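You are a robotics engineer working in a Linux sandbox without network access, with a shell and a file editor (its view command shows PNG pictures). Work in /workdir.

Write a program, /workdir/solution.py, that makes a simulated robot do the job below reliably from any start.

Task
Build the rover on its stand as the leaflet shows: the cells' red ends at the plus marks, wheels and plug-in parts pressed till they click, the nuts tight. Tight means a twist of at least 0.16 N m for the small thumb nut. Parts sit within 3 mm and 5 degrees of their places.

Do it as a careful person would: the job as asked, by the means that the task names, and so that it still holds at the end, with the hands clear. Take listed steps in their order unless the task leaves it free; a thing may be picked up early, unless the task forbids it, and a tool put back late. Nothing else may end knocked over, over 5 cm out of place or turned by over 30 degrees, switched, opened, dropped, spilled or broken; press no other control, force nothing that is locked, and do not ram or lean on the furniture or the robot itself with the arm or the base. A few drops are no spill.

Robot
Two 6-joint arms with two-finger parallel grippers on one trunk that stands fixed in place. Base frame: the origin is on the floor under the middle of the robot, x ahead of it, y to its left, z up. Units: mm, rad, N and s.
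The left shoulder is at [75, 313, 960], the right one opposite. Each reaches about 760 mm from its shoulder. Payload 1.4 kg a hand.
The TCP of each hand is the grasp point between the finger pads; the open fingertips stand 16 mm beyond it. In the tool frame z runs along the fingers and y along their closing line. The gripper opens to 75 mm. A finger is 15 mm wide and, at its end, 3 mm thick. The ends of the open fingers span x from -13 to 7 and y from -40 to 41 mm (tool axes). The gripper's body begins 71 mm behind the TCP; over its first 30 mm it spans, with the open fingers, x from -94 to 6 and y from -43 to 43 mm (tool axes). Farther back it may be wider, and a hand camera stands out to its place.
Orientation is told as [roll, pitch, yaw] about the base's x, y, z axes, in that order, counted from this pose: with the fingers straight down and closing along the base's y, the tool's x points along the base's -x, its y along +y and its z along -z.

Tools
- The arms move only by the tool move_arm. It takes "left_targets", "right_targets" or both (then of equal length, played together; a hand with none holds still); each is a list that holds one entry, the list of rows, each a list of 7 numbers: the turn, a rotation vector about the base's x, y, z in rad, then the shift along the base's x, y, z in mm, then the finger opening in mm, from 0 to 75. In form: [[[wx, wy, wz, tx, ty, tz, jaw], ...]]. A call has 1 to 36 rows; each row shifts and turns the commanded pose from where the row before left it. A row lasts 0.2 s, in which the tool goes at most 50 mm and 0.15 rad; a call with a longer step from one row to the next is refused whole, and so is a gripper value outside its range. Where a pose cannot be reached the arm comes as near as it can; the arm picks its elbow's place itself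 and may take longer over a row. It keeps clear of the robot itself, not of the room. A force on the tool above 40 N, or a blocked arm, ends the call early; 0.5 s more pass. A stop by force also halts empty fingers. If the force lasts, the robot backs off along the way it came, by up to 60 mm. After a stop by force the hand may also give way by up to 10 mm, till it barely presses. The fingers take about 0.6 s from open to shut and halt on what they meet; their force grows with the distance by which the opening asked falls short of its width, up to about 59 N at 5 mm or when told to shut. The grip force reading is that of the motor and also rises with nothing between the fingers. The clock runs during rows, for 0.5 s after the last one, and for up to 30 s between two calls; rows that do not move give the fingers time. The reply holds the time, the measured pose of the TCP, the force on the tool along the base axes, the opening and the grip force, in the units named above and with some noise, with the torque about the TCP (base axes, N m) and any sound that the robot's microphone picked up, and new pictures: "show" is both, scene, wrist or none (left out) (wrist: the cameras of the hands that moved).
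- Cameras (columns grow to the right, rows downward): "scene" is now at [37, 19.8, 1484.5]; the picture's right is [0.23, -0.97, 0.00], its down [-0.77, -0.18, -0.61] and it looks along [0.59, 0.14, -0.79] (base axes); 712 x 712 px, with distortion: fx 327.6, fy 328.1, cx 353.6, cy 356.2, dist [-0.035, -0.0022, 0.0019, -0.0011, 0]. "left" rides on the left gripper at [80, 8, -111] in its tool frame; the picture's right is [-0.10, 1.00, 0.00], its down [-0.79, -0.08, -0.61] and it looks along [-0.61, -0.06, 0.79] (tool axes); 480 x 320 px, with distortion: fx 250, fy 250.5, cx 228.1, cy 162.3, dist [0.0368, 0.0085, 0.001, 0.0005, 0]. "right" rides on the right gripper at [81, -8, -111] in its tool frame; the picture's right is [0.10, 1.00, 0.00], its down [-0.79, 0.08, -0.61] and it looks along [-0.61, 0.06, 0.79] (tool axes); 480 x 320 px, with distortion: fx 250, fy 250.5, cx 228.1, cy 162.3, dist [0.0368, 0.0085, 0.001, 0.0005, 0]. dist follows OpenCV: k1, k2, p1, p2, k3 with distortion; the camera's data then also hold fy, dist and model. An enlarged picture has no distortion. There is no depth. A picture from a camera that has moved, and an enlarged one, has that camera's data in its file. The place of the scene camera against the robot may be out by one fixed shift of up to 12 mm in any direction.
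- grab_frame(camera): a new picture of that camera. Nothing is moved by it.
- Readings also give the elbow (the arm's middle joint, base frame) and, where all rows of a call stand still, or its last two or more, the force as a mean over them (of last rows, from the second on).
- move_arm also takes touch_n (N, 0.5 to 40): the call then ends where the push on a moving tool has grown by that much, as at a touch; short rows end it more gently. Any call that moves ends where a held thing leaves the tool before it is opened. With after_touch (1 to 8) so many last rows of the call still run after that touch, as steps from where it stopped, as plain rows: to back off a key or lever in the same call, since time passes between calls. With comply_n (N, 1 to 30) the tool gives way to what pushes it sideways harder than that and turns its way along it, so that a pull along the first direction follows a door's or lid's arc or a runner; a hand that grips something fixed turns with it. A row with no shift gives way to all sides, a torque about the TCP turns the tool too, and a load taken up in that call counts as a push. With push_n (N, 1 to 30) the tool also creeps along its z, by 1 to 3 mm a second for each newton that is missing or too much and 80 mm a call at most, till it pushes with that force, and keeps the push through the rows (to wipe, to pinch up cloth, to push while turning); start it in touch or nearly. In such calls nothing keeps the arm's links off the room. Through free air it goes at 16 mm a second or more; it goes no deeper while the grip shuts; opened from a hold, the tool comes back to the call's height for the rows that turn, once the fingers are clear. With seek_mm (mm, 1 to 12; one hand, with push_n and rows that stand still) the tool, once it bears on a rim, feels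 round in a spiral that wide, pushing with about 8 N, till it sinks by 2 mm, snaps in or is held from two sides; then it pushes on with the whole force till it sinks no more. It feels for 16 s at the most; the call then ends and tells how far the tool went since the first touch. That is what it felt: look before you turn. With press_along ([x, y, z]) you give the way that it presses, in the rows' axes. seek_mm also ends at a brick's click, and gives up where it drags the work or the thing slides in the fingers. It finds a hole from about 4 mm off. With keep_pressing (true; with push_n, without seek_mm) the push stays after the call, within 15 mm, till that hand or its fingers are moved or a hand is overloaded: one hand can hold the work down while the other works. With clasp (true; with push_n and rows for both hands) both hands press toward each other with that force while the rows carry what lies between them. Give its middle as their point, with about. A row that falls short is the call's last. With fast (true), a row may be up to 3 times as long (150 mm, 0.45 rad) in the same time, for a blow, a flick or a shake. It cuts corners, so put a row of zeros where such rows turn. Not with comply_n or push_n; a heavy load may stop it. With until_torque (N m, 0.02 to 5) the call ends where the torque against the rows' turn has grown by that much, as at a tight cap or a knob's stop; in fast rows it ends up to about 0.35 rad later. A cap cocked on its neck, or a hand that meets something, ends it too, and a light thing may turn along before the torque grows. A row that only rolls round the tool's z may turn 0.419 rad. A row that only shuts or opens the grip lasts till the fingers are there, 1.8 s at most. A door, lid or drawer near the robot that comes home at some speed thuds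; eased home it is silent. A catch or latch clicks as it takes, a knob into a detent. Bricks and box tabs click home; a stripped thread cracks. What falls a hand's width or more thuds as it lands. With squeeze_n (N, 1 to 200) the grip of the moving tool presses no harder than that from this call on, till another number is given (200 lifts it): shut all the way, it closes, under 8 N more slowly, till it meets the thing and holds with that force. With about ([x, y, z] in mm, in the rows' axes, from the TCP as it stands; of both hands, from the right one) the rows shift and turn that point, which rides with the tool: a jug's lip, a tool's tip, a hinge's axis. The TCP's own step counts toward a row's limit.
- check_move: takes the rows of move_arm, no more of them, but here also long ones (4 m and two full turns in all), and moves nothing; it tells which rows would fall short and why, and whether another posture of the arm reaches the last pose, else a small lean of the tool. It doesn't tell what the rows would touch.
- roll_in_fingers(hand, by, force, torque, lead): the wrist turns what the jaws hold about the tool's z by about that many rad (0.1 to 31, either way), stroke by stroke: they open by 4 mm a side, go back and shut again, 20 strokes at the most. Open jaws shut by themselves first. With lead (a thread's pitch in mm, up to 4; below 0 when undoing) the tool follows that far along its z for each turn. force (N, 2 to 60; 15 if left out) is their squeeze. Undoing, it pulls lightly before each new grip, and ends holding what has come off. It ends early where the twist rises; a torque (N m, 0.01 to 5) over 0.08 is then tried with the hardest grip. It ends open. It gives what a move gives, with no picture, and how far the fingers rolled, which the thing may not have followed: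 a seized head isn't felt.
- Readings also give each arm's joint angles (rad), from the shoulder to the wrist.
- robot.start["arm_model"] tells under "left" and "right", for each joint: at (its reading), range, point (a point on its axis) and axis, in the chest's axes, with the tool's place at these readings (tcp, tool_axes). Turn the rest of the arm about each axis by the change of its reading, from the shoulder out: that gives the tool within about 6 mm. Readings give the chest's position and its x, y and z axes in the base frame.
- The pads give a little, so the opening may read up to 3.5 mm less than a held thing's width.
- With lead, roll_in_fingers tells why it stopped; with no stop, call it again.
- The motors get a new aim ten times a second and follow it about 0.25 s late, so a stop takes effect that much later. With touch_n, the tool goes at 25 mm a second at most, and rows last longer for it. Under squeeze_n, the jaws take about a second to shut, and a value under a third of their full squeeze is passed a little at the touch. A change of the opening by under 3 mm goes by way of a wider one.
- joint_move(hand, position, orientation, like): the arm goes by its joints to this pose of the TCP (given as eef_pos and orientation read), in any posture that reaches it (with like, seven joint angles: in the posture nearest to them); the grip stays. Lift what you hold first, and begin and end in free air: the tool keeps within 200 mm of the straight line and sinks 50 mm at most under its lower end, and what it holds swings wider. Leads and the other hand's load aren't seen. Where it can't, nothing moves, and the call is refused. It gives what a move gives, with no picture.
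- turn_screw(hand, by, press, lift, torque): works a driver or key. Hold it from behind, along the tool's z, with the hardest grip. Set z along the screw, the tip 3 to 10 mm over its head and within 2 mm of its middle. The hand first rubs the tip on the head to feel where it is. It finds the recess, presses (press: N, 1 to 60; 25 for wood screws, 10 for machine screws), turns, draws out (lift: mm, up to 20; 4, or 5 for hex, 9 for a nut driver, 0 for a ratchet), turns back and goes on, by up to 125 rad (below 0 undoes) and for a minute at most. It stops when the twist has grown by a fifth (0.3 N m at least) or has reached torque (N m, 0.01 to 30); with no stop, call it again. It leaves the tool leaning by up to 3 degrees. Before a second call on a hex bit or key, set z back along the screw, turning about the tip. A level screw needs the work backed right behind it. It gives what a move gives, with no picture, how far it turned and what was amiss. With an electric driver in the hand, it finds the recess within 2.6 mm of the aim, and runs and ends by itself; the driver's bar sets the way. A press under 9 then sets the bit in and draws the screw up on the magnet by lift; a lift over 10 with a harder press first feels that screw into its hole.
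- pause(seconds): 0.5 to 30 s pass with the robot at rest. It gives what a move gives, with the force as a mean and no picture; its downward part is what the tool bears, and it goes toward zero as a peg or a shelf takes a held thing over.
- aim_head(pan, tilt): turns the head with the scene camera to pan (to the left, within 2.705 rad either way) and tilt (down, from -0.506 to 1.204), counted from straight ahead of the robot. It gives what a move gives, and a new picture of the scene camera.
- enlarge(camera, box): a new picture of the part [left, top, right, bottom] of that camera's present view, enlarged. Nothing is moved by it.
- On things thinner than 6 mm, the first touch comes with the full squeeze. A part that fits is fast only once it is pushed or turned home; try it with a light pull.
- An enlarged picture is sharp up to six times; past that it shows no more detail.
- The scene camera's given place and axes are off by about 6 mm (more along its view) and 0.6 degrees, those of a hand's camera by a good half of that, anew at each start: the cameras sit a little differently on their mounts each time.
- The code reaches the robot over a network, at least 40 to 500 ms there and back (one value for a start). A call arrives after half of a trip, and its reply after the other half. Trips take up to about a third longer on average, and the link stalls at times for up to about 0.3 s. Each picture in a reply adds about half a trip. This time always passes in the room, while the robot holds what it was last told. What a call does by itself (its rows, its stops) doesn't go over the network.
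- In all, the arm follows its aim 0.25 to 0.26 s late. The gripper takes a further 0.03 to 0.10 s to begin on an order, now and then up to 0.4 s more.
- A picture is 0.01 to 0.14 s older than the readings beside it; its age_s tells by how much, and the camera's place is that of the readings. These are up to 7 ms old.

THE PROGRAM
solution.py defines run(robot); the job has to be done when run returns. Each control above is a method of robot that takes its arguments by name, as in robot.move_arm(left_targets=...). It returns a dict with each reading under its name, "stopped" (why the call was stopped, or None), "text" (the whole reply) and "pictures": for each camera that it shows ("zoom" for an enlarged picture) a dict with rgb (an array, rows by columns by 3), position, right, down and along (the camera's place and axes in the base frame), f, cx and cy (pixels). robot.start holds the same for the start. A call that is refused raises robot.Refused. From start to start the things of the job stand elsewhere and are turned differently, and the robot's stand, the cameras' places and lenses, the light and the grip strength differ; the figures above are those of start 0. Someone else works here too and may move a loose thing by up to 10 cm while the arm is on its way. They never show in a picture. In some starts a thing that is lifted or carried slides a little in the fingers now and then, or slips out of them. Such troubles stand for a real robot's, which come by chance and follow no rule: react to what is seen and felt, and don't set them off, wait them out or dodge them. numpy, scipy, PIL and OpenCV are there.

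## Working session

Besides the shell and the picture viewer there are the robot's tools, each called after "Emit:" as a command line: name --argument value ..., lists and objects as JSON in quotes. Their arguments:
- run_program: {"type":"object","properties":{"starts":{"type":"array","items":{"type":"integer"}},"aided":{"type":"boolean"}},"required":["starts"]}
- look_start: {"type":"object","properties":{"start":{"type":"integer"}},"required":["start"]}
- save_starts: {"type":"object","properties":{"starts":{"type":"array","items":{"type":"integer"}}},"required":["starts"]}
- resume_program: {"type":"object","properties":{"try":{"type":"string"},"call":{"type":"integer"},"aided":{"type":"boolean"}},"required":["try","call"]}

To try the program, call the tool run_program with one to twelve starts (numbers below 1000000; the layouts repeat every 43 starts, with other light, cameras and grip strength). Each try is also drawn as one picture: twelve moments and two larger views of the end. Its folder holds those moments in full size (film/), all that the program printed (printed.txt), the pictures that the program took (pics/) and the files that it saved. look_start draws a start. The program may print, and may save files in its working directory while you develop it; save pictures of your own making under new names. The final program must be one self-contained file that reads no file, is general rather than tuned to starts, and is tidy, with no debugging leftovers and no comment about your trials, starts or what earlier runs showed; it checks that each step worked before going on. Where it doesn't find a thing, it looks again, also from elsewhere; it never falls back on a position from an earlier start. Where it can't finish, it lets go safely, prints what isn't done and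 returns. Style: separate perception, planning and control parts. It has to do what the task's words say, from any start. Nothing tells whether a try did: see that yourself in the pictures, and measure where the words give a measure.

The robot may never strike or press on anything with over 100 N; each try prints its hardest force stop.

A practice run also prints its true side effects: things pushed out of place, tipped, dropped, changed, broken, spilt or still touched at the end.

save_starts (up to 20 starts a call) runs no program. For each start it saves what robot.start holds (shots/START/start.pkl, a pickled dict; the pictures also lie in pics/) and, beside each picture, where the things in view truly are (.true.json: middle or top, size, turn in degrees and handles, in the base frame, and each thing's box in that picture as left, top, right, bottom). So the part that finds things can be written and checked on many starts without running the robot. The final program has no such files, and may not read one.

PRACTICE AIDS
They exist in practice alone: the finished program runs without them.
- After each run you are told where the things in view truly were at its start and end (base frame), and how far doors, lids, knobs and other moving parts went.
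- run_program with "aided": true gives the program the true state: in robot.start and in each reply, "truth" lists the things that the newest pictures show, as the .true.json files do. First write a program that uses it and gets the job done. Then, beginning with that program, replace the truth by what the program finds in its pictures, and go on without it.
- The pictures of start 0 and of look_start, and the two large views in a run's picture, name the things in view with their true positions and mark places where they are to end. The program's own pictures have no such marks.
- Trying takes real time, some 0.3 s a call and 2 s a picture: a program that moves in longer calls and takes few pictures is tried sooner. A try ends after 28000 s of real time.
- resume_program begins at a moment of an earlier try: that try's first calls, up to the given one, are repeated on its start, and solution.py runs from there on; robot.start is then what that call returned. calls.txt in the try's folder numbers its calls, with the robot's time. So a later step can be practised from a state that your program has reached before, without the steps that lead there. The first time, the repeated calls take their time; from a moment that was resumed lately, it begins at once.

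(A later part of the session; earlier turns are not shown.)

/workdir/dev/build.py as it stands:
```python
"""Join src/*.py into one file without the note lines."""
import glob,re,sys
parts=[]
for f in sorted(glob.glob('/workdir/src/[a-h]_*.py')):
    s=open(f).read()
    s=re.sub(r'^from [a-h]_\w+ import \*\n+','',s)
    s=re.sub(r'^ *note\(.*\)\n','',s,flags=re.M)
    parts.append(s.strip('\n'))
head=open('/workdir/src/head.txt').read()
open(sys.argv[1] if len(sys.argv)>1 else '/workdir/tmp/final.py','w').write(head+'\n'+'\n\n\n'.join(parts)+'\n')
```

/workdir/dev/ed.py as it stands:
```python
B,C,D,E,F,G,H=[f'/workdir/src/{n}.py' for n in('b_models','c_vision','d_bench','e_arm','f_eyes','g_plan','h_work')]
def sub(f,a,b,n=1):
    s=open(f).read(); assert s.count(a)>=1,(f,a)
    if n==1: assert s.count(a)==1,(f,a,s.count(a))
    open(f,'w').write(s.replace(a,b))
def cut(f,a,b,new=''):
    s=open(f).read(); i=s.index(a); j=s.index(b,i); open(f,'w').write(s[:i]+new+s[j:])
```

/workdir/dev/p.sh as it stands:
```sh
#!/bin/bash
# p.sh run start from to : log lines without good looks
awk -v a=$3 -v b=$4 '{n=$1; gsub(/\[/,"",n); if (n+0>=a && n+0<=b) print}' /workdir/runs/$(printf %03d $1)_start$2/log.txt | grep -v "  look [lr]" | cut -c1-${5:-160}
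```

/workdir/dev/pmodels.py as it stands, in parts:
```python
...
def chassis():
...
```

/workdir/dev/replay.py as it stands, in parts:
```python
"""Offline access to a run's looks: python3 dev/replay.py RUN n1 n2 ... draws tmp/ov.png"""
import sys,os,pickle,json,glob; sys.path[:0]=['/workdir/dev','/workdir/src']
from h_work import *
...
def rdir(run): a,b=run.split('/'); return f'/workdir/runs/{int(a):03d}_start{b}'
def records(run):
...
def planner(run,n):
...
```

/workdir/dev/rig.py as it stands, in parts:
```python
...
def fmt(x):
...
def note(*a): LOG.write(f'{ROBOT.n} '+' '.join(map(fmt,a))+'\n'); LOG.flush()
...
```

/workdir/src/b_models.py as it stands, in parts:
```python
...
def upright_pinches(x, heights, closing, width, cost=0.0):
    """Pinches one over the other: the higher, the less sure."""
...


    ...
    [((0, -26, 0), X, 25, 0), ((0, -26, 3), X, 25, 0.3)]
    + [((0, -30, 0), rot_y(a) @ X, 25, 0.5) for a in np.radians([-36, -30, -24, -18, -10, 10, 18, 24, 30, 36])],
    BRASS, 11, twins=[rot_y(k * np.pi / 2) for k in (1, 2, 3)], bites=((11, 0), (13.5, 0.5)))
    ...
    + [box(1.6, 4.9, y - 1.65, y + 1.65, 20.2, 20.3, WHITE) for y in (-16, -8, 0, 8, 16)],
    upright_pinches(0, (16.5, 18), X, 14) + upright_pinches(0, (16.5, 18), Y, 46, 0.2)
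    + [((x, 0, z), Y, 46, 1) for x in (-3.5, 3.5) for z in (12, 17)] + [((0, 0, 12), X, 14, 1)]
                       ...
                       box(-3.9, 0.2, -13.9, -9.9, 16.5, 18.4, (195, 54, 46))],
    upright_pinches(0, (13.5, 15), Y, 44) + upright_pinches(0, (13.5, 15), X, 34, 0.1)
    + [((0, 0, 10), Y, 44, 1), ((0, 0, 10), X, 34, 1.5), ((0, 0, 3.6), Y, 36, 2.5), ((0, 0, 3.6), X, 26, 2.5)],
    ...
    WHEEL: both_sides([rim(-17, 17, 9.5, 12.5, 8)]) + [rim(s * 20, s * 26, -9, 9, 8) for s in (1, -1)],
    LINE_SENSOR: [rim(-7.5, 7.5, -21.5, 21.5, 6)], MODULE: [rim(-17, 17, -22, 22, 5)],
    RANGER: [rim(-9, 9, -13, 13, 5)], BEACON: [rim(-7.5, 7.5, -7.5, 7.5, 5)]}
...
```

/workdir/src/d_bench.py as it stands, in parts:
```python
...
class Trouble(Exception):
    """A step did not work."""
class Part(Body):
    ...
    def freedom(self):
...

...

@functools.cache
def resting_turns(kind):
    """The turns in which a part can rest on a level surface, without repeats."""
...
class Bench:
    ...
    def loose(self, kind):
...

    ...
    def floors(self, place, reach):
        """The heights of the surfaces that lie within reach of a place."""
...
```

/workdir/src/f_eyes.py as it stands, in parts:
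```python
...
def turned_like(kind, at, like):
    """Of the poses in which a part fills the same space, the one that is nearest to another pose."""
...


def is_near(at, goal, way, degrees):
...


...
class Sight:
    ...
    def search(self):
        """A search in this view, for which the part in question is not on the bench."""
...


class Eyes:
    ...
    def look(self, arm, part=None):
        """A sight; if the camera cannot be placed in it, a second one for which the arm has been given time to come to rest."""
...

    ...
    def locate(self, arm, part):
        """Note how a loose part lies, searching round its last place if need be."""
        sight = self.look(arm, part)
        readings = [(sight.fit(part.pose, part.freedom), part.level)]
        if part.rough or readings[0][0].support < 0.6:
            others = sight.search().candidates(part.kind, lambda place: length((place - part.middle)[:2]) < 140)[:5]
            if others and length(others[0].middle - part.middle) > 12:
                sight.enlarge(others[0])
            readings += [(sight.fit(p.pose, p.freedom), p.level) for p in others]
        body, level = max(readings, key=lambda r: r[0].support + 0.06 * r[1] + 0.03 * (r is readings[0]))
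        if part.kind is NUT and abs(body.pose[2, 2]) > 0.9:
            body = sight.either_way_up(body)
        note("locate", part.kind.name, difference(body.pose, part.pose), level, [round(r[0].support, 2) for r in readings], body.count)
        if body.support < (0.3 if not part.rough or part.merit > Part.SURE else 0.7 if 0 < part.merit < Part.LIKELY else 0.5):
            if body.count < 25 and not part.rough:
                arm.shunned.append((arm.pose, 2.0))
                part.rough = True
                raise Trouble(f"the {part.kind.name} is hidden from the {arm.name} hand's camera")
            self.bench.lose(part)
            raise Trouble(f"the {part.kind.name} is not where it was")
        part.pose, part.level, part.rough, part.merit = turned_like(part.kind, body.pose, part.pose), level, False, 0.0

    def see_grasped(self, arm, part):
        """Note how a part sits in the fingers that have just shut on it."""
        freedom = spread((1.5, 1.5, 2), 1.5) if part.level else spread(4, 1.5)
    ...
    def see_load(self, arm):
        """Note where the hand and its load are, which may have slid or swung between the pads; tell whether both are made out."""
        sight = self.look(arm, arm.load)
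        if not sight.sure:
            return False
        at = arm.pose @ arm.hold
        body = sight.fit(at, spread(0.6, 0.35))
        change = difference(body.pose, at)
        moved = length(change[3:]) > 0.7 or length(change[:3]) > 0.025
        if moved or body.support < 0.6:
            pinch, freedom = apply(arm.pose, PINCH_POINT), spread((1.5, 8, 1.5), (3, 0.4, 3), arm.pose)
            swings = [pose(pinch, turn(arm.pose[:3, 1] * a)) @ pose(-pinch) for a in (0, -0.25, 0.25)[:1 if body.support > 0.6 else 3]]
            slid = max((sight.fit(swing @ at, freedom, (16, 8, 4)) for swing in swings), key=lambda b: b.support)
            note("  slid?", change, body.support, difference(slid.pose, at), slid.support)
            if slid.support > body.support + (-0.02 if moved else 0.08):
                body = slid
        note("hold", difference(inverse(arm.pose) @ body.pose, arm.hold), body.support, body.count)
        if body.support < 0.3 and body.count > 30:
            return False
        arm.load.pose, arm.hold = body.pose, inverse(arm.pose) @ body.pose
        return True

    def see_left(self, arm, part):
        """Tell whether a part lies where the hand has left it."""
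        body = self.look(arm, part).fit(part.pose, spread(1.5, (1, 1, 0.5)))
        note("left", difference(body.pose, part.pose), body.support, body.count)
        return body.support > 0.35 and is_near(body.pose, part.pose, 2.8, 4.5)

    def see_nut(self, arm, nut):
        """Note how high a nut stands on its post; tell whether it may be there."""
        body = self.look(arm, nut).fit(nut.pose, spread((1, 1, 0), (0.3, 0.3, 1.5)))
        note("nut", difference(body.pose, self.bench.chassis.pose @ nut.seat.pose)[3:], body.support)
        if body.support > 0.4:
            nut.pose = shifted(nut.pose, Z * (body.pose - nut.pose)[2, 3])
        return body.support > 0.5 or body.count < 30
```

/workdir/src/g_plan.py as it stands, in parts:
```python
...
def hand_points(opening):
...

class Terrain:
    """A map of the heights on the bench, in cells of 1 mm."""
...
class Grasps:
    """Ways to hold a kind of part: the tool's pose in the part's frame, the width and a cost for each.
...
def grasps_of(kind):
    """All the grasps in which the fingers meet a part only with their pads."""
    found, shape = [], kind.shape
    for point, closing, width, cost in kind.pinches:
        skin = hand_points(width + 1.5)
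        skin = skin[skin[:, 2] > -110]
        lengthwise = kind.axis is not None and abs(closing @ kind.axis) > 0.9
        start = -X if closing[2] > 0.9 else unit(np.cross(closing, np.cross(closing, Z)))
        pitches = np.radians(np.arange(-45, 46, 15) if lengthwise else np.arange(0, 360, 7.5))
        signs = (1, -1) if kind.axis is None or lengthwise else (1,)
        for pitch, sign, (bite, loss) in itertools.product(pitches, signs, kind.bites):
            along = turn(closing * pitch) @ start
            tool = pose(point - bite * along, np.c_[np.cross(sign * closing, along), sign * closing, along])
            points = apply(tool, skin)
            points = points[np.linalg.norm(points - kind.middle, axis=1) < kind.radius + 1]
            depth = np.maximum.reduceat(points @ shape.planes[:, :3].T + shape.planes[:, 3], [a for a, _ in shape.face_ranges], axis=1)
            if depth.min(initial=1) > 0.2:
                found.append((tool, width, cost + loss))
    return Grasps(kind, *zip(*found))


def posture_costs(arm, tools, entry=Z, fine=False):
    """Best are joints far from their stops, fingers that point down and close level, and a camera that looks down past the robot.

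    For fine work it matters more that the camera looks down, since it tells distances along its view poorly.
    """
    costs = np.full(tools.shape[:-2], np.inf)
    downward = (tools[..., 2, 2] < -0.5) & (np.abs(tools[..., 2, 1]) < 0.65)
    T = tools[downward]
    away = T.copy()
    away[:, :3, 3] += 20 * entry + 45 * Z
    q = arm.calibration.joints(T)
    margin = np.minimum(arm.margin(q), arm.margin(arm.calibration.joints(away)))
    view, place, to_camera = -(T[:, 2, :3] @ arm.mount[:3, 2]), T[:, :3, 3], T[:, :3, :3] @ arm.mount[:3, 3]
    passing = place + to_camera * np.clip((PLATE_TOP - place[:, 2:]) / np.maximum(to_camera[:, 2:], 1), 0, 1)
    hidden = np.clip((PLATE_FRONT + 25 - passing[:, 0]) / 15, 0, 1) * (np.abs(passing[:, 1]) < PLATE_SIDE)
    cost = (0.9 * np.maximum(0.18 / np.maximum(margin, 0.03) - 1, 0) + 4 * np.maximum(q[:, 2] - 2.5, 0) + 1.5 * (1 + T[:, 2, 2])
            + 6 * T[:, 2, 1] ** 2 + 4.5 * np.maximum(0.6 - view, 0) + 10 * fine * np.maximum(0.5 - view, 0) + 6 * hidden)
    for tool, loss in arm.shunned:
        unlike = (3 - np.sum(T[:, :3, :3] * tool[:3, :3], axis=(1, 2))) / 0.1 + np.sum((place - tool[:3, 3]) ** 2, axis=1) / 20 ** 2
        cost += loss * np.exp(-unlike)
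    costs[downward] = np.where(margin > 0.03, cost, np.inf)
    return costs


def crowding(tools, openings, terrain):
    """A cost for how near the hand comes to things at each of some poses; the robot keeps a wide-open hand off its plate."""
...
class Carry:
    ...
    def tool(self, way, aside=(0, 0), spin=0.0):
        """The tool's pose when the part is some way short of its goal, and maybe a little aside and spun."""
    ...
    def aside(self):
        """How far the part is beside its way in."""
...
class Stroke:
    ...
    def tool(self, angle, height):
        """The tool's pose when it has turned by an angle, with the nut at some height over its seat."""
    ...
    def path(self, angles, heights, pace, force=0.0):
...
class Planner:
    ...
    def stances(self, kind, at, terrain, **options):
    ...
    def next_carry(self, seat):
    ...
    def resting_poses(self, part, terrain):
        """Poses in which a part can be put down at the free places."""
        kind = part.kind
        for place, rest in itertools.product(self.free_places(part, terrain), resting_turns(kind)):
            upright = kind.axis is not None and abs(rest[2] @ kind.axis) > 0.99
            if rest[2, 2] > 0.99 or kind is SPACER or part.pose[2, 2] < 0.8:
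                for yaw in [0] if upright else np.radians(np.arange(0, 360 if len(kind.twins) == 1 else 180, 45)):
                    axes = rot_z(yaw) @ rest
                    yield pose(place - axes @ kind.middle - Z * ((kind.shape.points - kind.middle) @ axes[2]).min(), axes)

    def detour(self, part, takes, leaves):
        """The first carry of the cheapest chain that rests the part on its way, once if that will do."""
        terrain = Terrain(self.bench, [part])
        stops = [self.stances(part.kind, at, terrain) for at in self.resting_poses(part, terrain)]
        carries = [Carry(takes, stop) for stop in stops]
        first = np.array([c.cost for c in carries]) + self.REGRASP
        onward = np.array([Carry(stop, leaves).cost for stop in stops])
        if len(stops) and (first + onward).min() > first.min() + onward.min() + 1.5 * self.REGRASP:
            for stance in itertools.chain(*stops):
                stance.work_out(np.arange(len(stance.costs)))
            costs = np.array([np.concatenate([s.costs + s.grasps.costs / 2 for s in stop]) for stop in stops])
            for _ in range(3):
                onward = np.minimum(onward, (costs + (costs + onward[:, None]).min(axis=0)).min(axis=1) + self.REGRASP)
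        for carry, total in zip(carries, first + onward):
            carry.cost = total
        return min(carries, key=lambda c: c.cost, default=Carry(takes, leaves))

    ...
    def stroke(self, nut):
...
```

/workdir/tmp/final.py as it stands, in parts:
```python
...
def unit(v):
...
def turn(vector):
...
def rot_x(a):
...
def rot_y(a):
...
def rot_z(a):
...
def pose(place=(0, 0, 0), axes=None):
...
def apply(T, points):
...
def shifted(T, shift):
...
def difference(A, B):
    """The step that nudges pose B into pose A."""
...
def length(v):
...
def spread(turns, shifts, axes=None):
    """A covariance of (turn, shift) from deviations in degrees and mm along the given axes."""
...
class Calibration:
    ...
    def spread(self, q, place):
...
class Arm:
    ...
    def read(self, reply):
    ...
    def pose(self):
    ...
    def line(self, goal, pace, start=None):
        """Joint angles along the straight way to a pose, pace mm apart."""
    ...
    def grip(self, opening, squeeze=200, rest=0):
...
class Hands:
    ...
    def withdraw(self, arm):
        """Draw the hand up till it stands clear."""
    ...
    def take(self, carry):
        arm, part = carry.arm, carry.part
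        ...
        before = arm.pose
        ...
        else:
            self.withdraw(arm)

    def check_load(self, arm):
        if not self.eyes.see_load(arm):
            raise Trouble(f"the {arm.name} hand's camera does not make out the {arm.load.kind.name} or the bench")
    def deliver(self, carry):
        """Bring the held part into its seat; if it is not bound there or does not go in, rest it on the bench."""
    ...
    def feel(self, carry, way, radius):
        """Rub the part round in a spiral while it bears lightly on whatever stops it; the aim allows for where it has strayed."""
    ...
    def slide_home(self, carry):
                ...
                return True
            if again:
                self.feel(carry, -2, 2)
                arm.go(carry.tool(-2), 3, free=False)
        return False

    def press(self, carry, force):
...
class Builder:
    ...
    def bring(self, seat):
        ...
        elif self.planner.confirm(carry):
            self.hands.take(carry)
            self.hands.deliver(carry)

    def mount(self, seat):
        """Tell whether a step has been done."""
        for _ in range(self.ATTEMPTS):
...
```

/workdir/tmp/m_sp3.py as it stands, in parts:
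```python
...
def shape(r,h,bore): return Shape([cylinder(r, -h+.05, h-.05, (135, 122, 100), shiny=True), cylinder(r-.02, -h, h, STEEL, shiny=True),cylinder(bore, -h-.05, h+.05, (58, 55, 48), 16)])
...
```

```bash
cd /workdir; cat > tmp/e3.py <<'E'
import sys; sys.path[:0]=['/workdir/dev']
from ed import *
sub(B,'upright_pinches(0, (13.5, 15), Y, 44) + upright_pinches(0, (13.5, 15), X, 34, 0.1)','upright_pinches(0, (15, 16.3), Y, 44) + upright_pinches(0, (15, 16.3), X, 34, 0.1)')
sub(B,'upright_pinches(0, (16.5, 18), X, 14) + upright_pinches(0, (16.5, 18), Y, 46, 0.2)','upright_pinches(0, (17.5, 19), X, 14) + upright_pinches(0, (17.5, 19), Y, 46, 0.2)')
sub(B,'MODULE: [rim(-17, 17, -22, 22, 5)]','MODULE: [rim(-17.7, 17.7, -22.7, 22.7, 7.1)]')
sub(F,'''        body = sight.fit(at, spread(0.6, 0.35))
''','''        ray, freedom = unit((at - sight.camera)[:3, 3]), spread(0.6, 0.35)
        if arm.load.kind is SPACER and ray[2] > -0.7:
            freedom[3:, 3:] += 1.5 ** 2 * np.outer(ray, ray)
        body = sight.fit(at, freedom)
''')
cut(F,'    def see_left(','    def see_nut(','''    def see_left(self, arm, part):
        """Tell whether a part lies where the hand has left it, and a spacer round its post rather than beside that."""
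        sight = self.look(arm, part)
        body = sight.fit(part.pose, spread(1.5, (1, 1, 0.5)))
        note("left", difference(body.pose, part.pose), body.support, body.count)
        if part.kind is SPACER and part.seat:
            for angle in np.arange(6) * np.pi / 3:
                beside = sight.fit(shifted(part.pose, rot_z(angle) @ X * 9.3), spread(1.5, (2, 2, 0.5)))
                if beside.support > body.support and length((beside.pose - part.pose)[:3, 3]) > 6:
                    body = beside
        there = body.support > 0.35 and is_near(body.pose, part.pose, 2.8, 4.5)
        if not there and body.support > 0.6 and not part.kind.push:
            part.pose = body.pose
        return there

''')
sub(H,'''            if again:
                self.feel(carry, -2, 2)
                arm.go(carry.tool(-2), 3, free=False)
        return False
''','''            if not again or length(carry.aside()) > 7:
                return False
            self.feel(carry, -2, 2)
            arm.go(carry.tool(-2), 3, free=False)
''')
sub(H,'''        else:
            self.withdraw(arm)

    def check_load''','''        else:
            self.lift(carry)

    def lift(self, carry):
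        """Lift a part out of its place; if the arm sags too much, the fingers have caught something else along with it."""
        arm, before = carry.arm, carry.arm.pose
        self.withdraw(arm)
        sag = (arm.calibration.tool(arm.target) - arm.pose)[2, 3]
        note("lifted", sag)
        if sag > (25 if carry.part.kind is MOTOR else 17):
            arm.shunned.append((before, 2.0))
            arm.load, carry.part.rough = None, True
            arm.go(before, 3, rest=1, free=False)
            arm.grip(carry.opening, rest=1)
            raise Trouble(f"the {carry.part.kind.name} does not come free")

    def check_load''')
E
python3 tmp/e3.py
cat > tmp/t43.py <<'E'
import sys; sys.path[:0]=['/workdir/dev']
from replay import *
P,seat=planner('22/43',374); c=P.next_carry(seat); print(fmt(c),c.take_cost,P.bench.chassis.pose[:3,3],P.bench.level,c.part.pose[:3,3])
for n in (380,417,453):
    Q,_=planner('22/43',n); p=min(Q.bench.loose(SPACER),key=lambda p:length(p.middle-c.part.middle))
    at=turned_like(SPACER,p.pose,c.start); tool=at@c.grasp; a=Q.arms[0]
    print(n,difference(at,c.start).round(2),posture_costs(a,tool[None]),crowding(tool[None],np.array([c.opening]),Terrain(Q.bench,[p])),[ (l) for t,l in a.shunned])
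E
python3 tmp/t43.py
```

```text
left cost 11.8 w13 +8 +8 (37, 2, 89, 0.21) (52, 0, 0, 0.31) from [412.  11. 747.] 2.6767158061262215 [581.06  70.76 776.71] 741.3066184992695 [412.38  10.76 747.48]
380 [ 0.01 -0.01  0.    1.15 -1.09 -0.62] [0.33] [inf] [0.5, 0.5]
417 [ 0.01 -0.01  0.02 -2.55 -1.29 -0.38] [0.33] [inf] [0.5, 0.5]
453 [ 0.01 -0.01 -0.    1.44 -0.33 -0.87] [0.34] [inf] [0.5, 0.5]
```

```bash
cd /workdir; cat > tmp/e4.py <<'E'
import sys; sys.path[:0]=['/workdir/dev']
from ed import *
sub(F,'''        part.pose, part.level, part.rough, part.merit = turned_like(part.kind, body.pose, part.pose), level, False, 0.0
''','''        part.pose, part.level, part.rough, part.merit = turned_like(part.kind, body.pose, part.pose), level, False, 0.0
        sunk = self.bench.floors(part.middle, 0)[0] - apply(part.pose, part.shape.points)[:, 2].min()
        part.pose = shifted(part.pose, sunk * (0 < sunk < 1.5) * Z)
''')
sub(G,'''            + 6 * T[:, 2, 1] ** 2 + 4.5 * np.maximum(0.6 - view, 0) + 10 * fine * np.maximum(0.5 - view, 0) + 6 * hidden)
''','''            + 6 * T[:, 2, 1] ** 2 + 4.5 * np.maximum(0.6 - view, 0) + fine * np.interp(view, (-0.3, 0.2, 0.5), (16, 3, 0)) + 6 * hidden)
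''')
sub(G,'''        stops = [self.stances(part.kind, at, terrain) for at in self.resting_poses(part, terrain)]
        carries''','''        stops = [self.stances(part.kind, at, terrain) for at in self.resting_poses(part, terrain)
                 if not is_near(turned_like(part.kind, at, part.pose), part.pose, 15, 15)]
        carries''')
sub(H,'''            self.hands.take(carry)
            self.hands.deliver(carry)
''','''            self.hands.take(carry)
            self.hands.deliver(carry)
        else:
            carry.arm.shunned.append((carry.start @ carry.grasp, 0.4))
''')
E
python3 tmp/e4.py
cat > tmp/t43.py <<'E'
import sys,time; sys.path[:0]=['/workdir/dev']
from replay import *
for run,n in (('22/43',348),('22/43',380),('22/19',717),('22/19',813),('22/15',400),('22/2',363)):
  P,seat=planner(run,n); print(run,n,seat.name)
  if run=='22/19':
    for p in P.bench.loose(NUT): p.pose=pose(p.pose[:3,3],rot_x(np.pi))
  for hop in range(5):
    t=time.time()
    try: c=P.next_carry(seat)
    except Trouble as e: print('  ',e); break
    print('  ',fmt(c),c.goal[2,:3].round(1),f'{time.time()-t:.0f}s'); c.part.pose=c.goal
    if c.seat: break
E
python3 tmp/t43.py
```

```text
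22/43 348 rear spacer
   left cost 19.0 w13 +8 +8 (37, 2, 15, 0.32) (52, 0, 74, 0.12) from [406. 361. 747.] -> [452. 271. 765.] [0. 0. 1.] 1s
   left cost 8.3 w13 +12 +14 (37, 0, 15, 0.26) (37, 0, 15, 0.15) from [632. 322. 765.] [0. 0. 1.] 0s
22/43 380 rear spacer
   right cost 19.1 w28 +12 +12 (2, 0, 54, 0.32) (2, 0, 54, 0.32) from [414.  10. 747.] -> [412.  11. 748.] [0.7 0.7 0. ] 1s
   left cost 14.5 w13 +8 +8 (37, -2, 84, 0.16) (52, 0, 0, 0.3) from [412.  11. 748.] [-0.  0.  1.] 1s
22/19 717 right nut
   right cost 27.0 w22 +12 +12 (45, 0, 7, 0.18) (45, 0, 7, 0.23) from [ 481. -104.  747.] -> [361.   9. 747.] [-0.  0. -1.] 4s
   left cost 13.5 w22 +12 +12 (37, 0, 86, 0.25) (52, 7, 0, 0.12) from [361.   9. 747.] -> [391. 189. 761.] [0.1 1.  0. ] 3s
   right cost 3.3 w22 +12 +14 (45, 2, 7, 0.23) (44, 0, 81, 0.17) from [391. 189. 761.] [ 0. -0.  1.] 0s
22/19 813 right nut
   left cost 13.7 w22 +12 +12 (52, 0, 0, 0.19) (37, 2, 88, 0.21) from [391. 189. 757.] -> [391. 189. 761.] [ 0. -1.  0.] 3s
   right cost 3.3 w22 +12 +14 (45, 2, 7, 0.23) (44, 0, 81, 0.17) from [391. 189. 761.] [ 0. -0.  1.] 0s
22/15 400 right spacer
   left cost 6.2 w13 +12 +8 (37, 0, 14, 0.26) (37, 0, 14, 0.27) from [657. 153. 755.] [0. 0. 1.] 1s
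22/2 363 right spacer
   left cost 3.6 w13 +12 +8 (29, 0, 22, 0.26) (29, 0, 22, 0.3) from [529. 192. 773.] [0. 0. 1.] 0s
```

```bash
cd /workdir; dev/p.sh 22 44 445 482 130; echo; dev/p.sh 22 8 172 252 130
```

```text
450 locate nut <0.0 -0.3 -0.0 | 0.2 -0.3 -0.1> True [0.85] 152
453 locate nut <-0.0 0.2 0.0 | 0.3 0.1 -0.0> True [0.92] 165
454 down <0.2 0.2 0.0 | -0.1 1.1 1.2>
456 shut 21.90 22.50 <-0.1 -0.0 -0.2 | 0.6 -0.0 -0.5> <0.0 0.1 -0.2 | 0.3 0.6 -1.4>
458 grasped <-0.2 0.2 0.0 | 0.8 0.6 0.2> 0.79 168
462   slid? <-0.0 -0.0 0.0 | 0.4 0.3 -0.2> 0.57 <-9.8 0.7 0.0 | 0.2 0.5 -0.7> 0.65
462 hold <-0.2 -9.8 0.0 | 0.5 0.2 0.7> 0.65 176
465 hold <0.2 -0.0 0.0 | 0.0 0.1 -0.0> 0.61 172
468 hold <0.1 0.0 0.0 | -0.0 -0.0 -0.0> 0.64 174
472 ready <0.0 0.4 -0.1 | -0.9 -0.2 -0.6>
473 probe 1.63 <0.0 -0.1 0.2 | -1.0 0.3 8.0> 6.50
474 felt <0.3 0.1 0.2 | 0.1 0.7 8.4>
477   slid? <-0.0 0.5 0.0 | 0.3 0.0 -0.1> 0.58 <-6.8 16.2 -0.0 | 1.9 0.3 1.2> 0.82
477 hold <0.5 -17.6 0.1 | 2.0 0.5 -0.9> 0.82 146
477 seen <-6.2 15.7 -0.4 | 0.7 0.4 10.7>
477 !! The nut has not gone in.
479 !! rear nut: no place is found for the nut

174 left <0.0 -0.3 -0.0 | -0.3 0.1 -0.3> 0.97 63
174 === caster OK t 231 cpu 16 real 319
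174 carry left motor right cost 6.8 w25 +12 +8 (28, -18, 29, 0.32) (28, -17, 29, 0.31) from [510.  84. 768.]
179 locate motor <-0.2 -0.2 -0.4 | 0.0 0.1 0.0> True [0.85] 256
182 locate motor <0.3 -0.2 -0.1 | 0.1 0.0 0.0> True [0.86] 260
185 down <-0.2 0.2 -0.0 | -1.0 -0.8 0.5>
188 shut 26.50 25 <0.5 -0.4 -0.1 | 2.2 1.6 3.4> <0.4 -0.4 -0.1 | 2.1 1.4 2.7>
190 grasped <0.1 -1.6 0.8 | -0.5 1.1 0.1> 0.53 262
194 hold <0.0 -0.5 0.1 | 0.5 0.2 0.2> 0.64 240
197 hold <-0.1 -0.0 -0.2 | 0.0 0.2 0.0> 0.64 243
198 ready <0.3 0.1 -0.1 | -0.2 -0.0 -1.6>
199 probe 1.03 <-0.0 0.0 0.1 | -0.4 -0.7 7.7> 11
200 felt <-0.2 0.5 0.2 | -0.1 -0.5 8.1>
202 !! The motor has not gone in.
207 hold <-0.0 0.0 -0.1 | 0.0 0.1 -0.0> 0.67 227
210 hold <0.1 -0.1 -0.2 | -0.0 0.2 -0.0> 0.67 239
212 ready <-0.0 0.1 0.1 | 0.0 -0.2 -0.4>
213 probe 1.03 <0.1 0.1 0.0 | -0.8 -1.1 7.2> 11
214 felt <0.1 0.7 -0.0 | -0.6 0.8 7.3>
216 !! The motor has not gone in.
221 hold <-0.0 -0.0 -0.3 | 0.0 0.2 0.0> 0.66 226
224 hold <-0.0 -0.1 -0.4 | -0.0 0.3 0.0> 0.65 240
227 ready <-0.1 -0.0 0.0 | 0.0 0.2 0.9>
228 probe 1.04 <0.0 0.1 0.1 | -1.6 -0.5 7.2> 11
229 felt <0.2 0.9 0.1 | -1.3 0.5 7.7>
231 !! The motor has not gone in.
236 hold <-0.0 -0.0 -0.3 | 0.0 0.2 -0.0> 0.71 231
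239 hold <0.0 0.0 -0.2 | 0.1 0.2 -0.0> 0.71 240
243 ready <0.0 0.1 0.1 | -1.0 0.3 -1.4>
244 probe 1.04 <0.0 0.3 -0.1 | -1.8 -0.8 7.6> 11
245 felt <0.3 0.6 -0.1 | -1.7 -0.1 6.6>
247 !! The motor has not gone in.
249 !! left motor: no place is found for the motor
```

```bash
cd /workdir; python3 dev/replay.py zoom 22/44 458 462 477 22/8 182 190 197 22/47 204 211 22/17 0 >/dev/null 2>&1 || python3 dev/replay.py zoom 22/44 458 462 477 22/8 182 190 197 22/47 196 204 211 >/dev/null; dev/p.sh 22 47 186 222 130
```

```text
188 left <0.2 -0.2 -0.0 | -0.7 -0.1 -0.4> 0.97 65
188 === caster OK t 235 cpu 25 real 336
188 carry left motor right cost 6.5 w25 +12 +8 (28, -17, 29, 0.32) (28, -17, 29, 0.32) from [471. 128. 769.]
194 locate motor <0.3 -0.2 0.1 | -0.2 0.6 -0.2> True [0.88] 239
197 locate motor <0.5 -0.1 -0.1 | 0.1 0.5 -0.1> True [0.83] 245
199 down <0.1 -0.3 -0.3 | 1.1 0.2 1.5>
202 shut 25.80 25 <0.4 -0.3 0.1 | 1.3 2.2 5.4> <0.4 -0.1 0.1 | 0.9 1.5 4.4>
204 grasped <-0.7 0.1 0.1 | 0.4 0.5 0.1> 0.32 240
208   slid? <0.2 0.0 -0.7 | -0.3 -0.1 -0.1> 0.45 <4.4 -0.1 -1.2 | -1.3 1.0 2.8> 0.60
208 hold <1.0 -3.8 2.2 | -2.1 0.4 -2.4> 0.60 243
211 hold <0.0 -0.1 -0.1 | -0.0 0.1 -0.0> 0.60 242
214 hold <0.0 -0.1 -0.2 | -0.0 0.2 0.0> 0.62 248
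218 ready <-0.0 -0.2 0.0 | 0.1 0.8 0.6>
219 probe 1.03 <-0.0 -0.0 -0.0 | -0.2 -0.6 7.9> 11
220 felt <-0.1 0.6 0.3 | -0.4 -0.2 8.0>
```

View /workdir/tmp/ov.png

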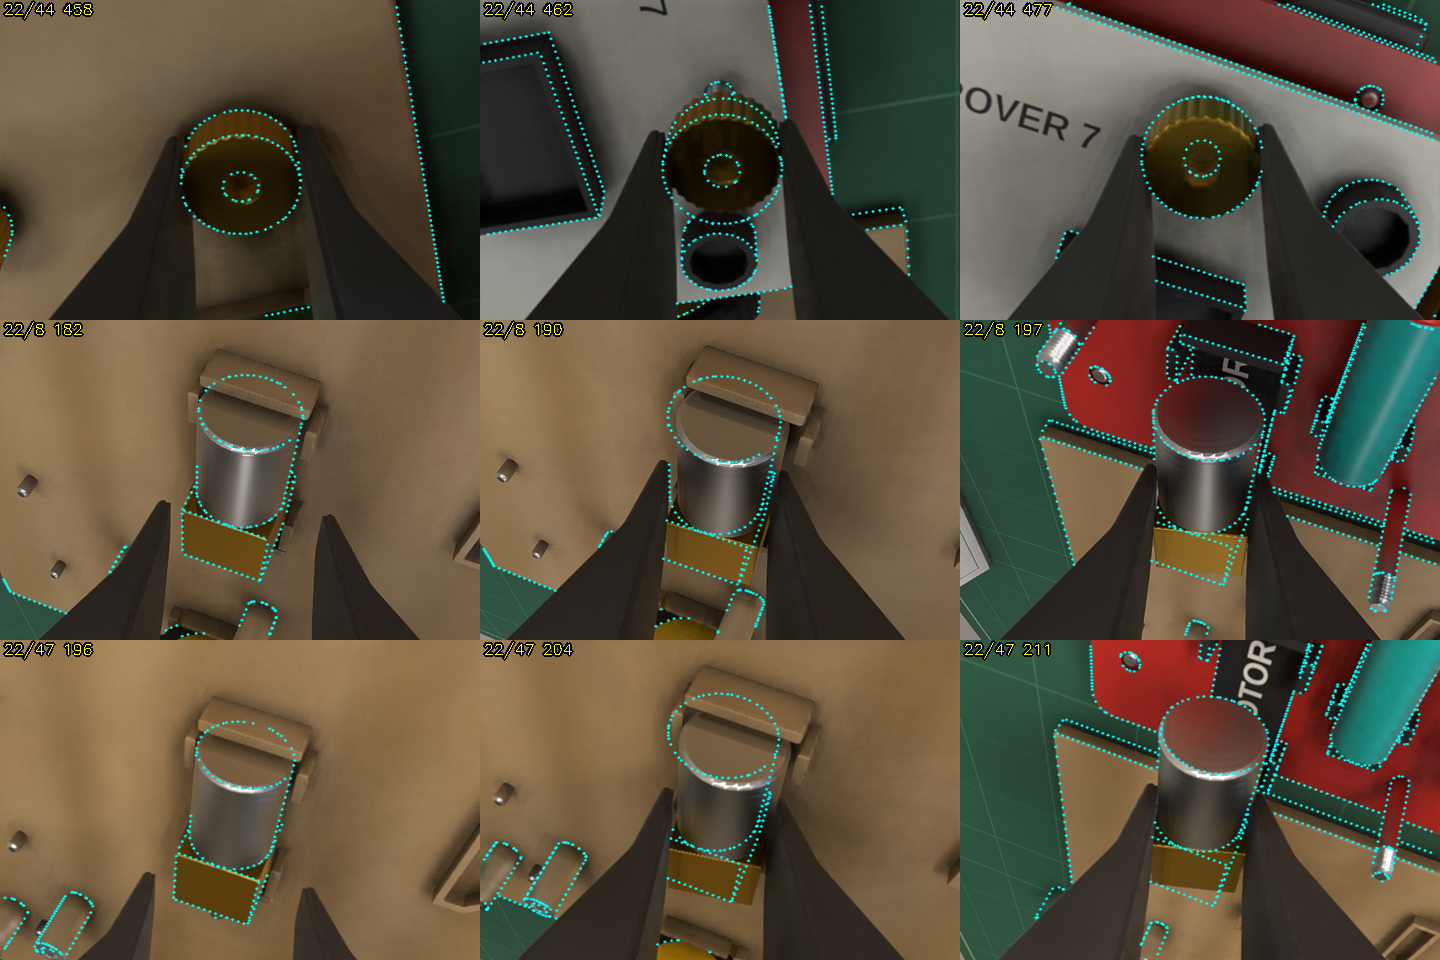

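```bash
cd /workdir; cat > tmp/e5.py <<'E'
import sys; sys.path[:0]=['/workdir/dev']
from ed import *
sub(B,'''    + [((0, -30, 0), rot_y(a) @ X, 25, 0.5) for a in np.radians([-36, -30, -24, -18, -10, 10, 18, 24, 30, 36])],''',
'''    + [((0, y, 0), rot_y(a) @ X, 25, 0.5) for a in np.radians([-36, -30, -24, -18, -10, 10, 18, 24, 30, 36]) for y in (-31, -34)],''')
sub(G,'''        skin = skin[skin[:, 2] > -110]
''','''        skin = skin[skin[:, 2] > -110]
        if kind is MOTOR:
            skin = np.vstack([skin + k * X for k in (-3, 0, 3)])
''')
sub(G,'''    """All the grasps in which the fingers meet a part only with their pads."""''','''    """All the grasps in which the fingers meet a part only with their pads, and keep off the corners of a motor's gearbox."""''')
sub(G,'360 if len(kind.twins) == 1 else 180, 45)','180 if kind in (WHEEL, SPACER) else 360, 45)')
E
python3 tmp/e5.py
cat > tmp/t_plans.py <<'E'
import sys,time; sys.path[:0]=['/workdir/dev']
from replay import *
for run in sys.argv[1].split(','):
    recs=records(run); log=open(rdir(run)+'/log.txt').read().split('\n'); seen=set(); line=[]
    for r in recs:
        if r['what']=='plan' and r['seat'] not in seen and re.search(sys.argv[2],r['seat']):
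            seen.add(r['seat']); P,seat=planner(run,r['n']); old=[l for l in log if l.startswith(f"{r['n']} carry {seat.name} ")]
            old=old[0].split(seat.name)[1] if old else '? ? 0 ?'
            try: c=P.next_carry(seat); new=' '+fmt(c)
            except Trouble as e: print(run,seat.name,e); continue
            key=lambda t:(t.split()[0],round(float(t.split()[3][1:] or 0)/4),'->' in t)
            if key(old)!=key(new) or abs(float(new.split()[2])-float(old.split()[2]))>.7: print(run,seat.name,'\n   ',old[:110],'\n   ',new[:110],flush=True)
            if seat.kind is NUT:
                nut=c.part; nut.seat=seat; nut.pose=P.bench.chassis.pose@seat.pose
                try: st=P.stroke(nut); line.append(f'{st.arm.name[0]}{st.cost:.1f}/{np.degrees(st.angle):.0f}')
                except Trouble as e: line.append(str(e))
    print(run,'strokes',line,flush=True)
E
(python3 tmp/t_plans.py 22/8,22/47,22/43,22/19,22/15,22/2 . > tmp/a.txt 2>&1 & python3 tmp/t_plans.py 22/18,22/7,22/16,22/17,22/44,22/54 . > tmp/b.txt 2>&1; wait); cat tmp/a.txt tmp/b.txt; grep -h "carry.*\(motor\|wheel\)" runs/022_start15/log.txt runs/022_start18/log.txt | cut -c1-140
```

```text
22/8 strokes ['r2.4/100', 'r1.1/155', 'r0.9/160']
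22/47 caster 
     left cost 9.3 w27 +12 +14 (44, 0, 7, 0.18) (44, 0, 7, 0.25) from [616. -46. 746.] 
     left cost 9.4 w27 +12 +12 (44, 0, 7, 0.18) (45, 0, 7, 0.22) from [616. -46. 746.] -> [327.  -9. 746.]
22/47 left motor 
     right cost 6.5 w25 +12 +8 (28, -17, 29, 0.32) (28, -17, 29, 0.32) from [471. 128. 769.] 
     right cost 8.5 w25 +12 +14 (29, 0, 22, 0.14) (29, 0, 22, 0.27) from [471. 128. 769.]
22/47 strokes ['r2.2/110', 'r1.1/160', 'r0.9/160']
22/43 left motor no hand can get at the place of the motor
22/43 right motor 
     left cost 9.9 w25 +8 +6 (32, 23, 28, 0.32) (32, 23, 28, 0.26) from [ 443. -115.  764.] 
     left cost 14.9 w25 +12 +12 (22, 0, 30, 0.2) (22, 0, 30, 0.28) from [ 443. -115.  764.] -> [433. 488. 754.]
22/43 rear spacer 
     left cost 16.5 w12 +12 +12 (2, 2, 52, 0.32) (2, -2, 52, 0.32) from [406. 361. 747.] -> [412.  11. 747.] 
     left cost 19.0 w13 +8 +8 (37, 2, 15, 0.32) (52, 0, 74, 0.12) from [406. 361. 747.] -> [452. 271. 765.]
22/43 strokes []
22/19 right nut no hand can get at the nut
22/19 strokes ['r3.3/85', 'l2.0/115']
22/15 strokes ['r2.2/120', 'r1.1/160', 'r0.9/160']
22/2 strokes ['r2.1/120', 'r1.1/160', 'r0.9/160']
22/18 right spacer no hand can get at the spacer
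22/18 strokes ['r3.4/85', 'l2.0/105', 'r1.8/115']
22/7 strokes ['r3.4/85', 'l2.0/115', 'r1.8/125']
22/16 strokes ['l1.7/125', 'l0.9/160', 'l0.9/160']
22/17 strokes ['r0.9/160', 'r0.9/160', 'r0.9/160']
22/44 strokes ['l0.9/160', 'l0.9/160', 'r0.9/160']
22/54 strokes ['l1.0/160', 'l0.9/160', 'l0.9/160']
189 carry left motor right cost 1.2 w25 +12 +8 (22, 0, 30, 0.29) (22, 0, 30, 0.29) from [457.  58. 764.]
225 carry right motor right cost 0.1 w25 +12 +8 (0, 0, 52, 0.32) (0, 0, 52, 0.27) from [ 362. -307.  764.]
253 carry left wheel left cost 1.6 w56 +12 +8 (14, 0, 37, 0.31) (17, 9, 37, 0.1) from [462. 156. 779.]
283 carry right wheel right cost 0.0 w56 +12 +14 (0, 0, 52, 0.32) (0, 0, 52, 0.32) from [ 385. -414.  779.]
224 carry left motor left cost 5.6 w25 +12 +12 (0, 0, 52, 0.32) (0, 0, 52, 0.32) from [521. 180. 760.] -> [405. 410. 750.]
250 carry left motor left cost 1.7 w25 +12 +14 (37, 0, 86, 0.26) (37, 0, 86, 0.09) from [405. 410. 750.]
282 carry right motor right cost 2.9 w25 +12 +14 (22, 0, 74, 0.29) (22, 0, 74, 0.15) from [ 418. -211.  760.]
315 carry left wheel left cost 0.4 w56 +12 +14 (22, 0, 74, 0.29) (22, 0, 74, 0.14) from [525. 278. 776.]
344 carry right wheel right cost 0.2 w56 +12 +14 (0, 0, 52, 0.32) (9, 9, 50, 0.17) from [ 435. -319.  776.]
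```

```bash
cd /workdir; cat > tmp/e6.py <<'E'
import sys; sys.path[:0]=['/workdir/dev']
from ed import *
sub(B,'for y in (-31, -34)]','for y in (-30, -33)]')
cut(G,'@functools.cache\ndef grasps_of','def posture_costs','''def keeps_off(kind, points):
    """Tell whether some points all lie outside a part."""
    points, planes = points[np.linalg.norm(points - kind.middle, axis=1) < kind.radius + 1], kind.shape.planes
    return np.maximum.reduceat(points @ planes[:, :3].T + planes[:, 3], [a for a, _ in kind.shape.face_ranges], axis=1).min(initial=1) > 0.2


@functools.cache
def grasps_of(kind):
    """All the grasps in which the fingers meet a part only with their pads; those that may catch a motor's corners cost more."""
    found = []
    for point, closing, width, cost in kind.pinches:
        skin = hand_points(width + 1.5)
        skin = skin[skin[:, 2] > -110]
        lengthwise = kind.axis is not None and abs(closing @ kind.axis) > 0.9
        start = -X if closing[2] > 0.9 else unit(np.cross(closing, np.cross(closing, Z)))
        pitches = np.radians(np.arange(-45, 46, 15) if lengthwise else np.arange(0, 360, 7.5))
        signs = (1, -1) if kind.axis is None or lengthwise else (1,)
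        for pitch, sign, (bite, loss) in itertools.product(pitches, signs, kind.bites):
            along = turn(closing * pitch) @ start
            tool = pose(point - bite * along, np.c_[np.cross(sign * closing, along), sign * closing, along])
            if keeps_off(kind, apply(tool, skin)):
                narrow = kind is MOTOR and not keeps_off(kind, apply(tool, np.vstack([skin - 3 * X, skin + 3 * X])))
                found.append((tool, width, cost + loss + 2.5 * narrow))
    return Grasps(kind, *zip(*found))


''')
E
python3 tmp/e6.py; python3 tmp/t_plans.py 22/8,22/47,22/43,22/19,22/15,22/2,22/18,22/7,21/0,21/4,21/10,21/13 motor | grep -v strokes; python3 - <<'E'
import sys,time; sys.path[:0]=['/workdir/dev']
from replay import *
for run,n in (('22/8',174),('22/47',188),('22/43',217),('22/43',252)):
    P,seat=planner(run,n); t=time.time(); c=P.next_carry(seat); print(run,fmt(c),apply(c.grasp,11*Z).round(1),time.time()-t,len(grasps_of(MOTOR).costs))
E
```

```text
22/47 left motor 
     right cost 6.5 w25 +12 +8 (28, -17, 29, 0.32) (28, -17, 29, 0.32) from [471. 128. 769.] 
     right cost 8.5 w25 +12 +14 (29, 0, 22, 0.14) (29, 0, 22, 0.27) from [471. 128. 769.]
22/43 left motor 
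     left cost 11.0 w25 +12 +12 (12, 10, 44, 0.31) (12, 10, 45, 0.32) from [593. 255. 764.] -> [421. 483. 754.] 
     left cost 16.0 w25 +12 +12 (12, 10, 44, 0.31) (12, 10, 45, 0.32) from [593. 255. 764.] -> [421. 483. 754.]
22/43 right motor 
     left cost 9.9 w25 +8 +6 (32, 23, 28, 0.32) (32, 23, 28, 0.26) from [ 443. -115.  764.] 
     left cost 12.4 w25 +8 +6 (32, 23, 28, 0.32) (32, 23, 28, 0.26) from [ 443. -115.  764.]
21/0 left motor 
     left cost 11.0 w25 +12 +12 (12, 9, 44, 0.3) (12, 10, 44, 0.32) from [579. 249. 772.] -> [430. 467. 762.] 
     left cost 16.1 w25 +12 +12 (12, 9, 44, 0.3) (12, 10, 44, 0.32) from [579. 249. 772.] -> [430. 467. 762.]
21/0 right motor 
     left cost 9.8 w25 +8 +6 (32, 23, 28, 0.32) (32, 24, 28, 0.25) from [ 431. -123.  772.] 
     left cost 12.4 w25 +8 +6 (32, 23, 28, 0.32) (32, 24, 28, 0.25) from [ 431. -123.  772.]
21/10 left motor 
     left cost 5.0 w25 +12 +8 (19, 18, 43, 0.32) (19, 18, 43, 0.23) from [511. 192. 765.] 
     left cost 7.7 w25 +12 +8 (19, 18, 43, 0.32) (19, 18, 43, 0.23) from [511. 192. 765.]
21/13 left motor 
     right cost 7.1 w25 +12 +8 (28, -18, 29, 0.18) (28, -17, 29, 0.31) from [532. 128. 764.] 
     left cost 9.4 w25 +12 +12 (7, 0, 59, 0.2) (7, 0, 59, 0.32) from [532. 128. 764.] -> [396. 352. 754.]
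22/8 right cost 7.0 w25 +12 +8 (30, 0, 22, 0.17) (30, 0, 22, 0.27) from [510.  84. 768.] [  0. -26.   0.] 1.4826664924621582 2328
22/47 right cost 8.5 w25 +12 +14 (29, 0, 22, 0.14) (29, 0, 22, 0.27) from [471. 128. 769.] [  0.  -27.2   2.2] 0.527454137802124 2328
22/43 left cost 9.4 w25 +8 +8 (25, 24, 41, 0.32) (25, 23, 42, 0.25) from [434. 485. 754.] [ -1.  -29.7   2.3] 0.1857144832611084 2328
22/43 left cost 12.4 w25 +8 +6 (32, 23, 28, 0.32) (32, 23, 28, 0.26) from [ 443. -115.  764.] [  0.9 -31.    2.1] 0.3715498447418213 2328
```

```bash
cd /workdir && ls && python3 dev/build.py && python3 dev/lint.py | grep -v "unused local\|in top" | head -40; wc -l src/*.py tmp/final.py; cat dev/use.sh
```

```text
dev
pics
runs
shots
solution.py
src
start0
tmp
unknown attrs {'pause'}
never used set()
long lines 24
   155 src/a_geometry.py
   231 src/b_models.py
   335 src/c_vision.py
   452 src/d_bench.py
   289 src/e_arm.py
   225 src/f_eyes.py
   501 src/g_plan.py
   506 src/h_work.py
  2670 tmp/final.py
  5364 total
#!/bin/bash
# usage: use.sh 'python expression in s giving the steps' [real seconds]
cat > /workdir/solution.py <<EOT
import os; os.environ['OMP_NUM_THREADS']=os.environ['OPENBLAS_NUM_THREADS']='1'
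import sys; sys.path[:0]=['/workdir/dev','/workdir/src']
import rig
def run(robot):
    s=int(os.getcwd().split('start')[-1].split('/')[0].split('_')[0])
    rig.drive(robot,$1,${2:-1e9})
EOT
```

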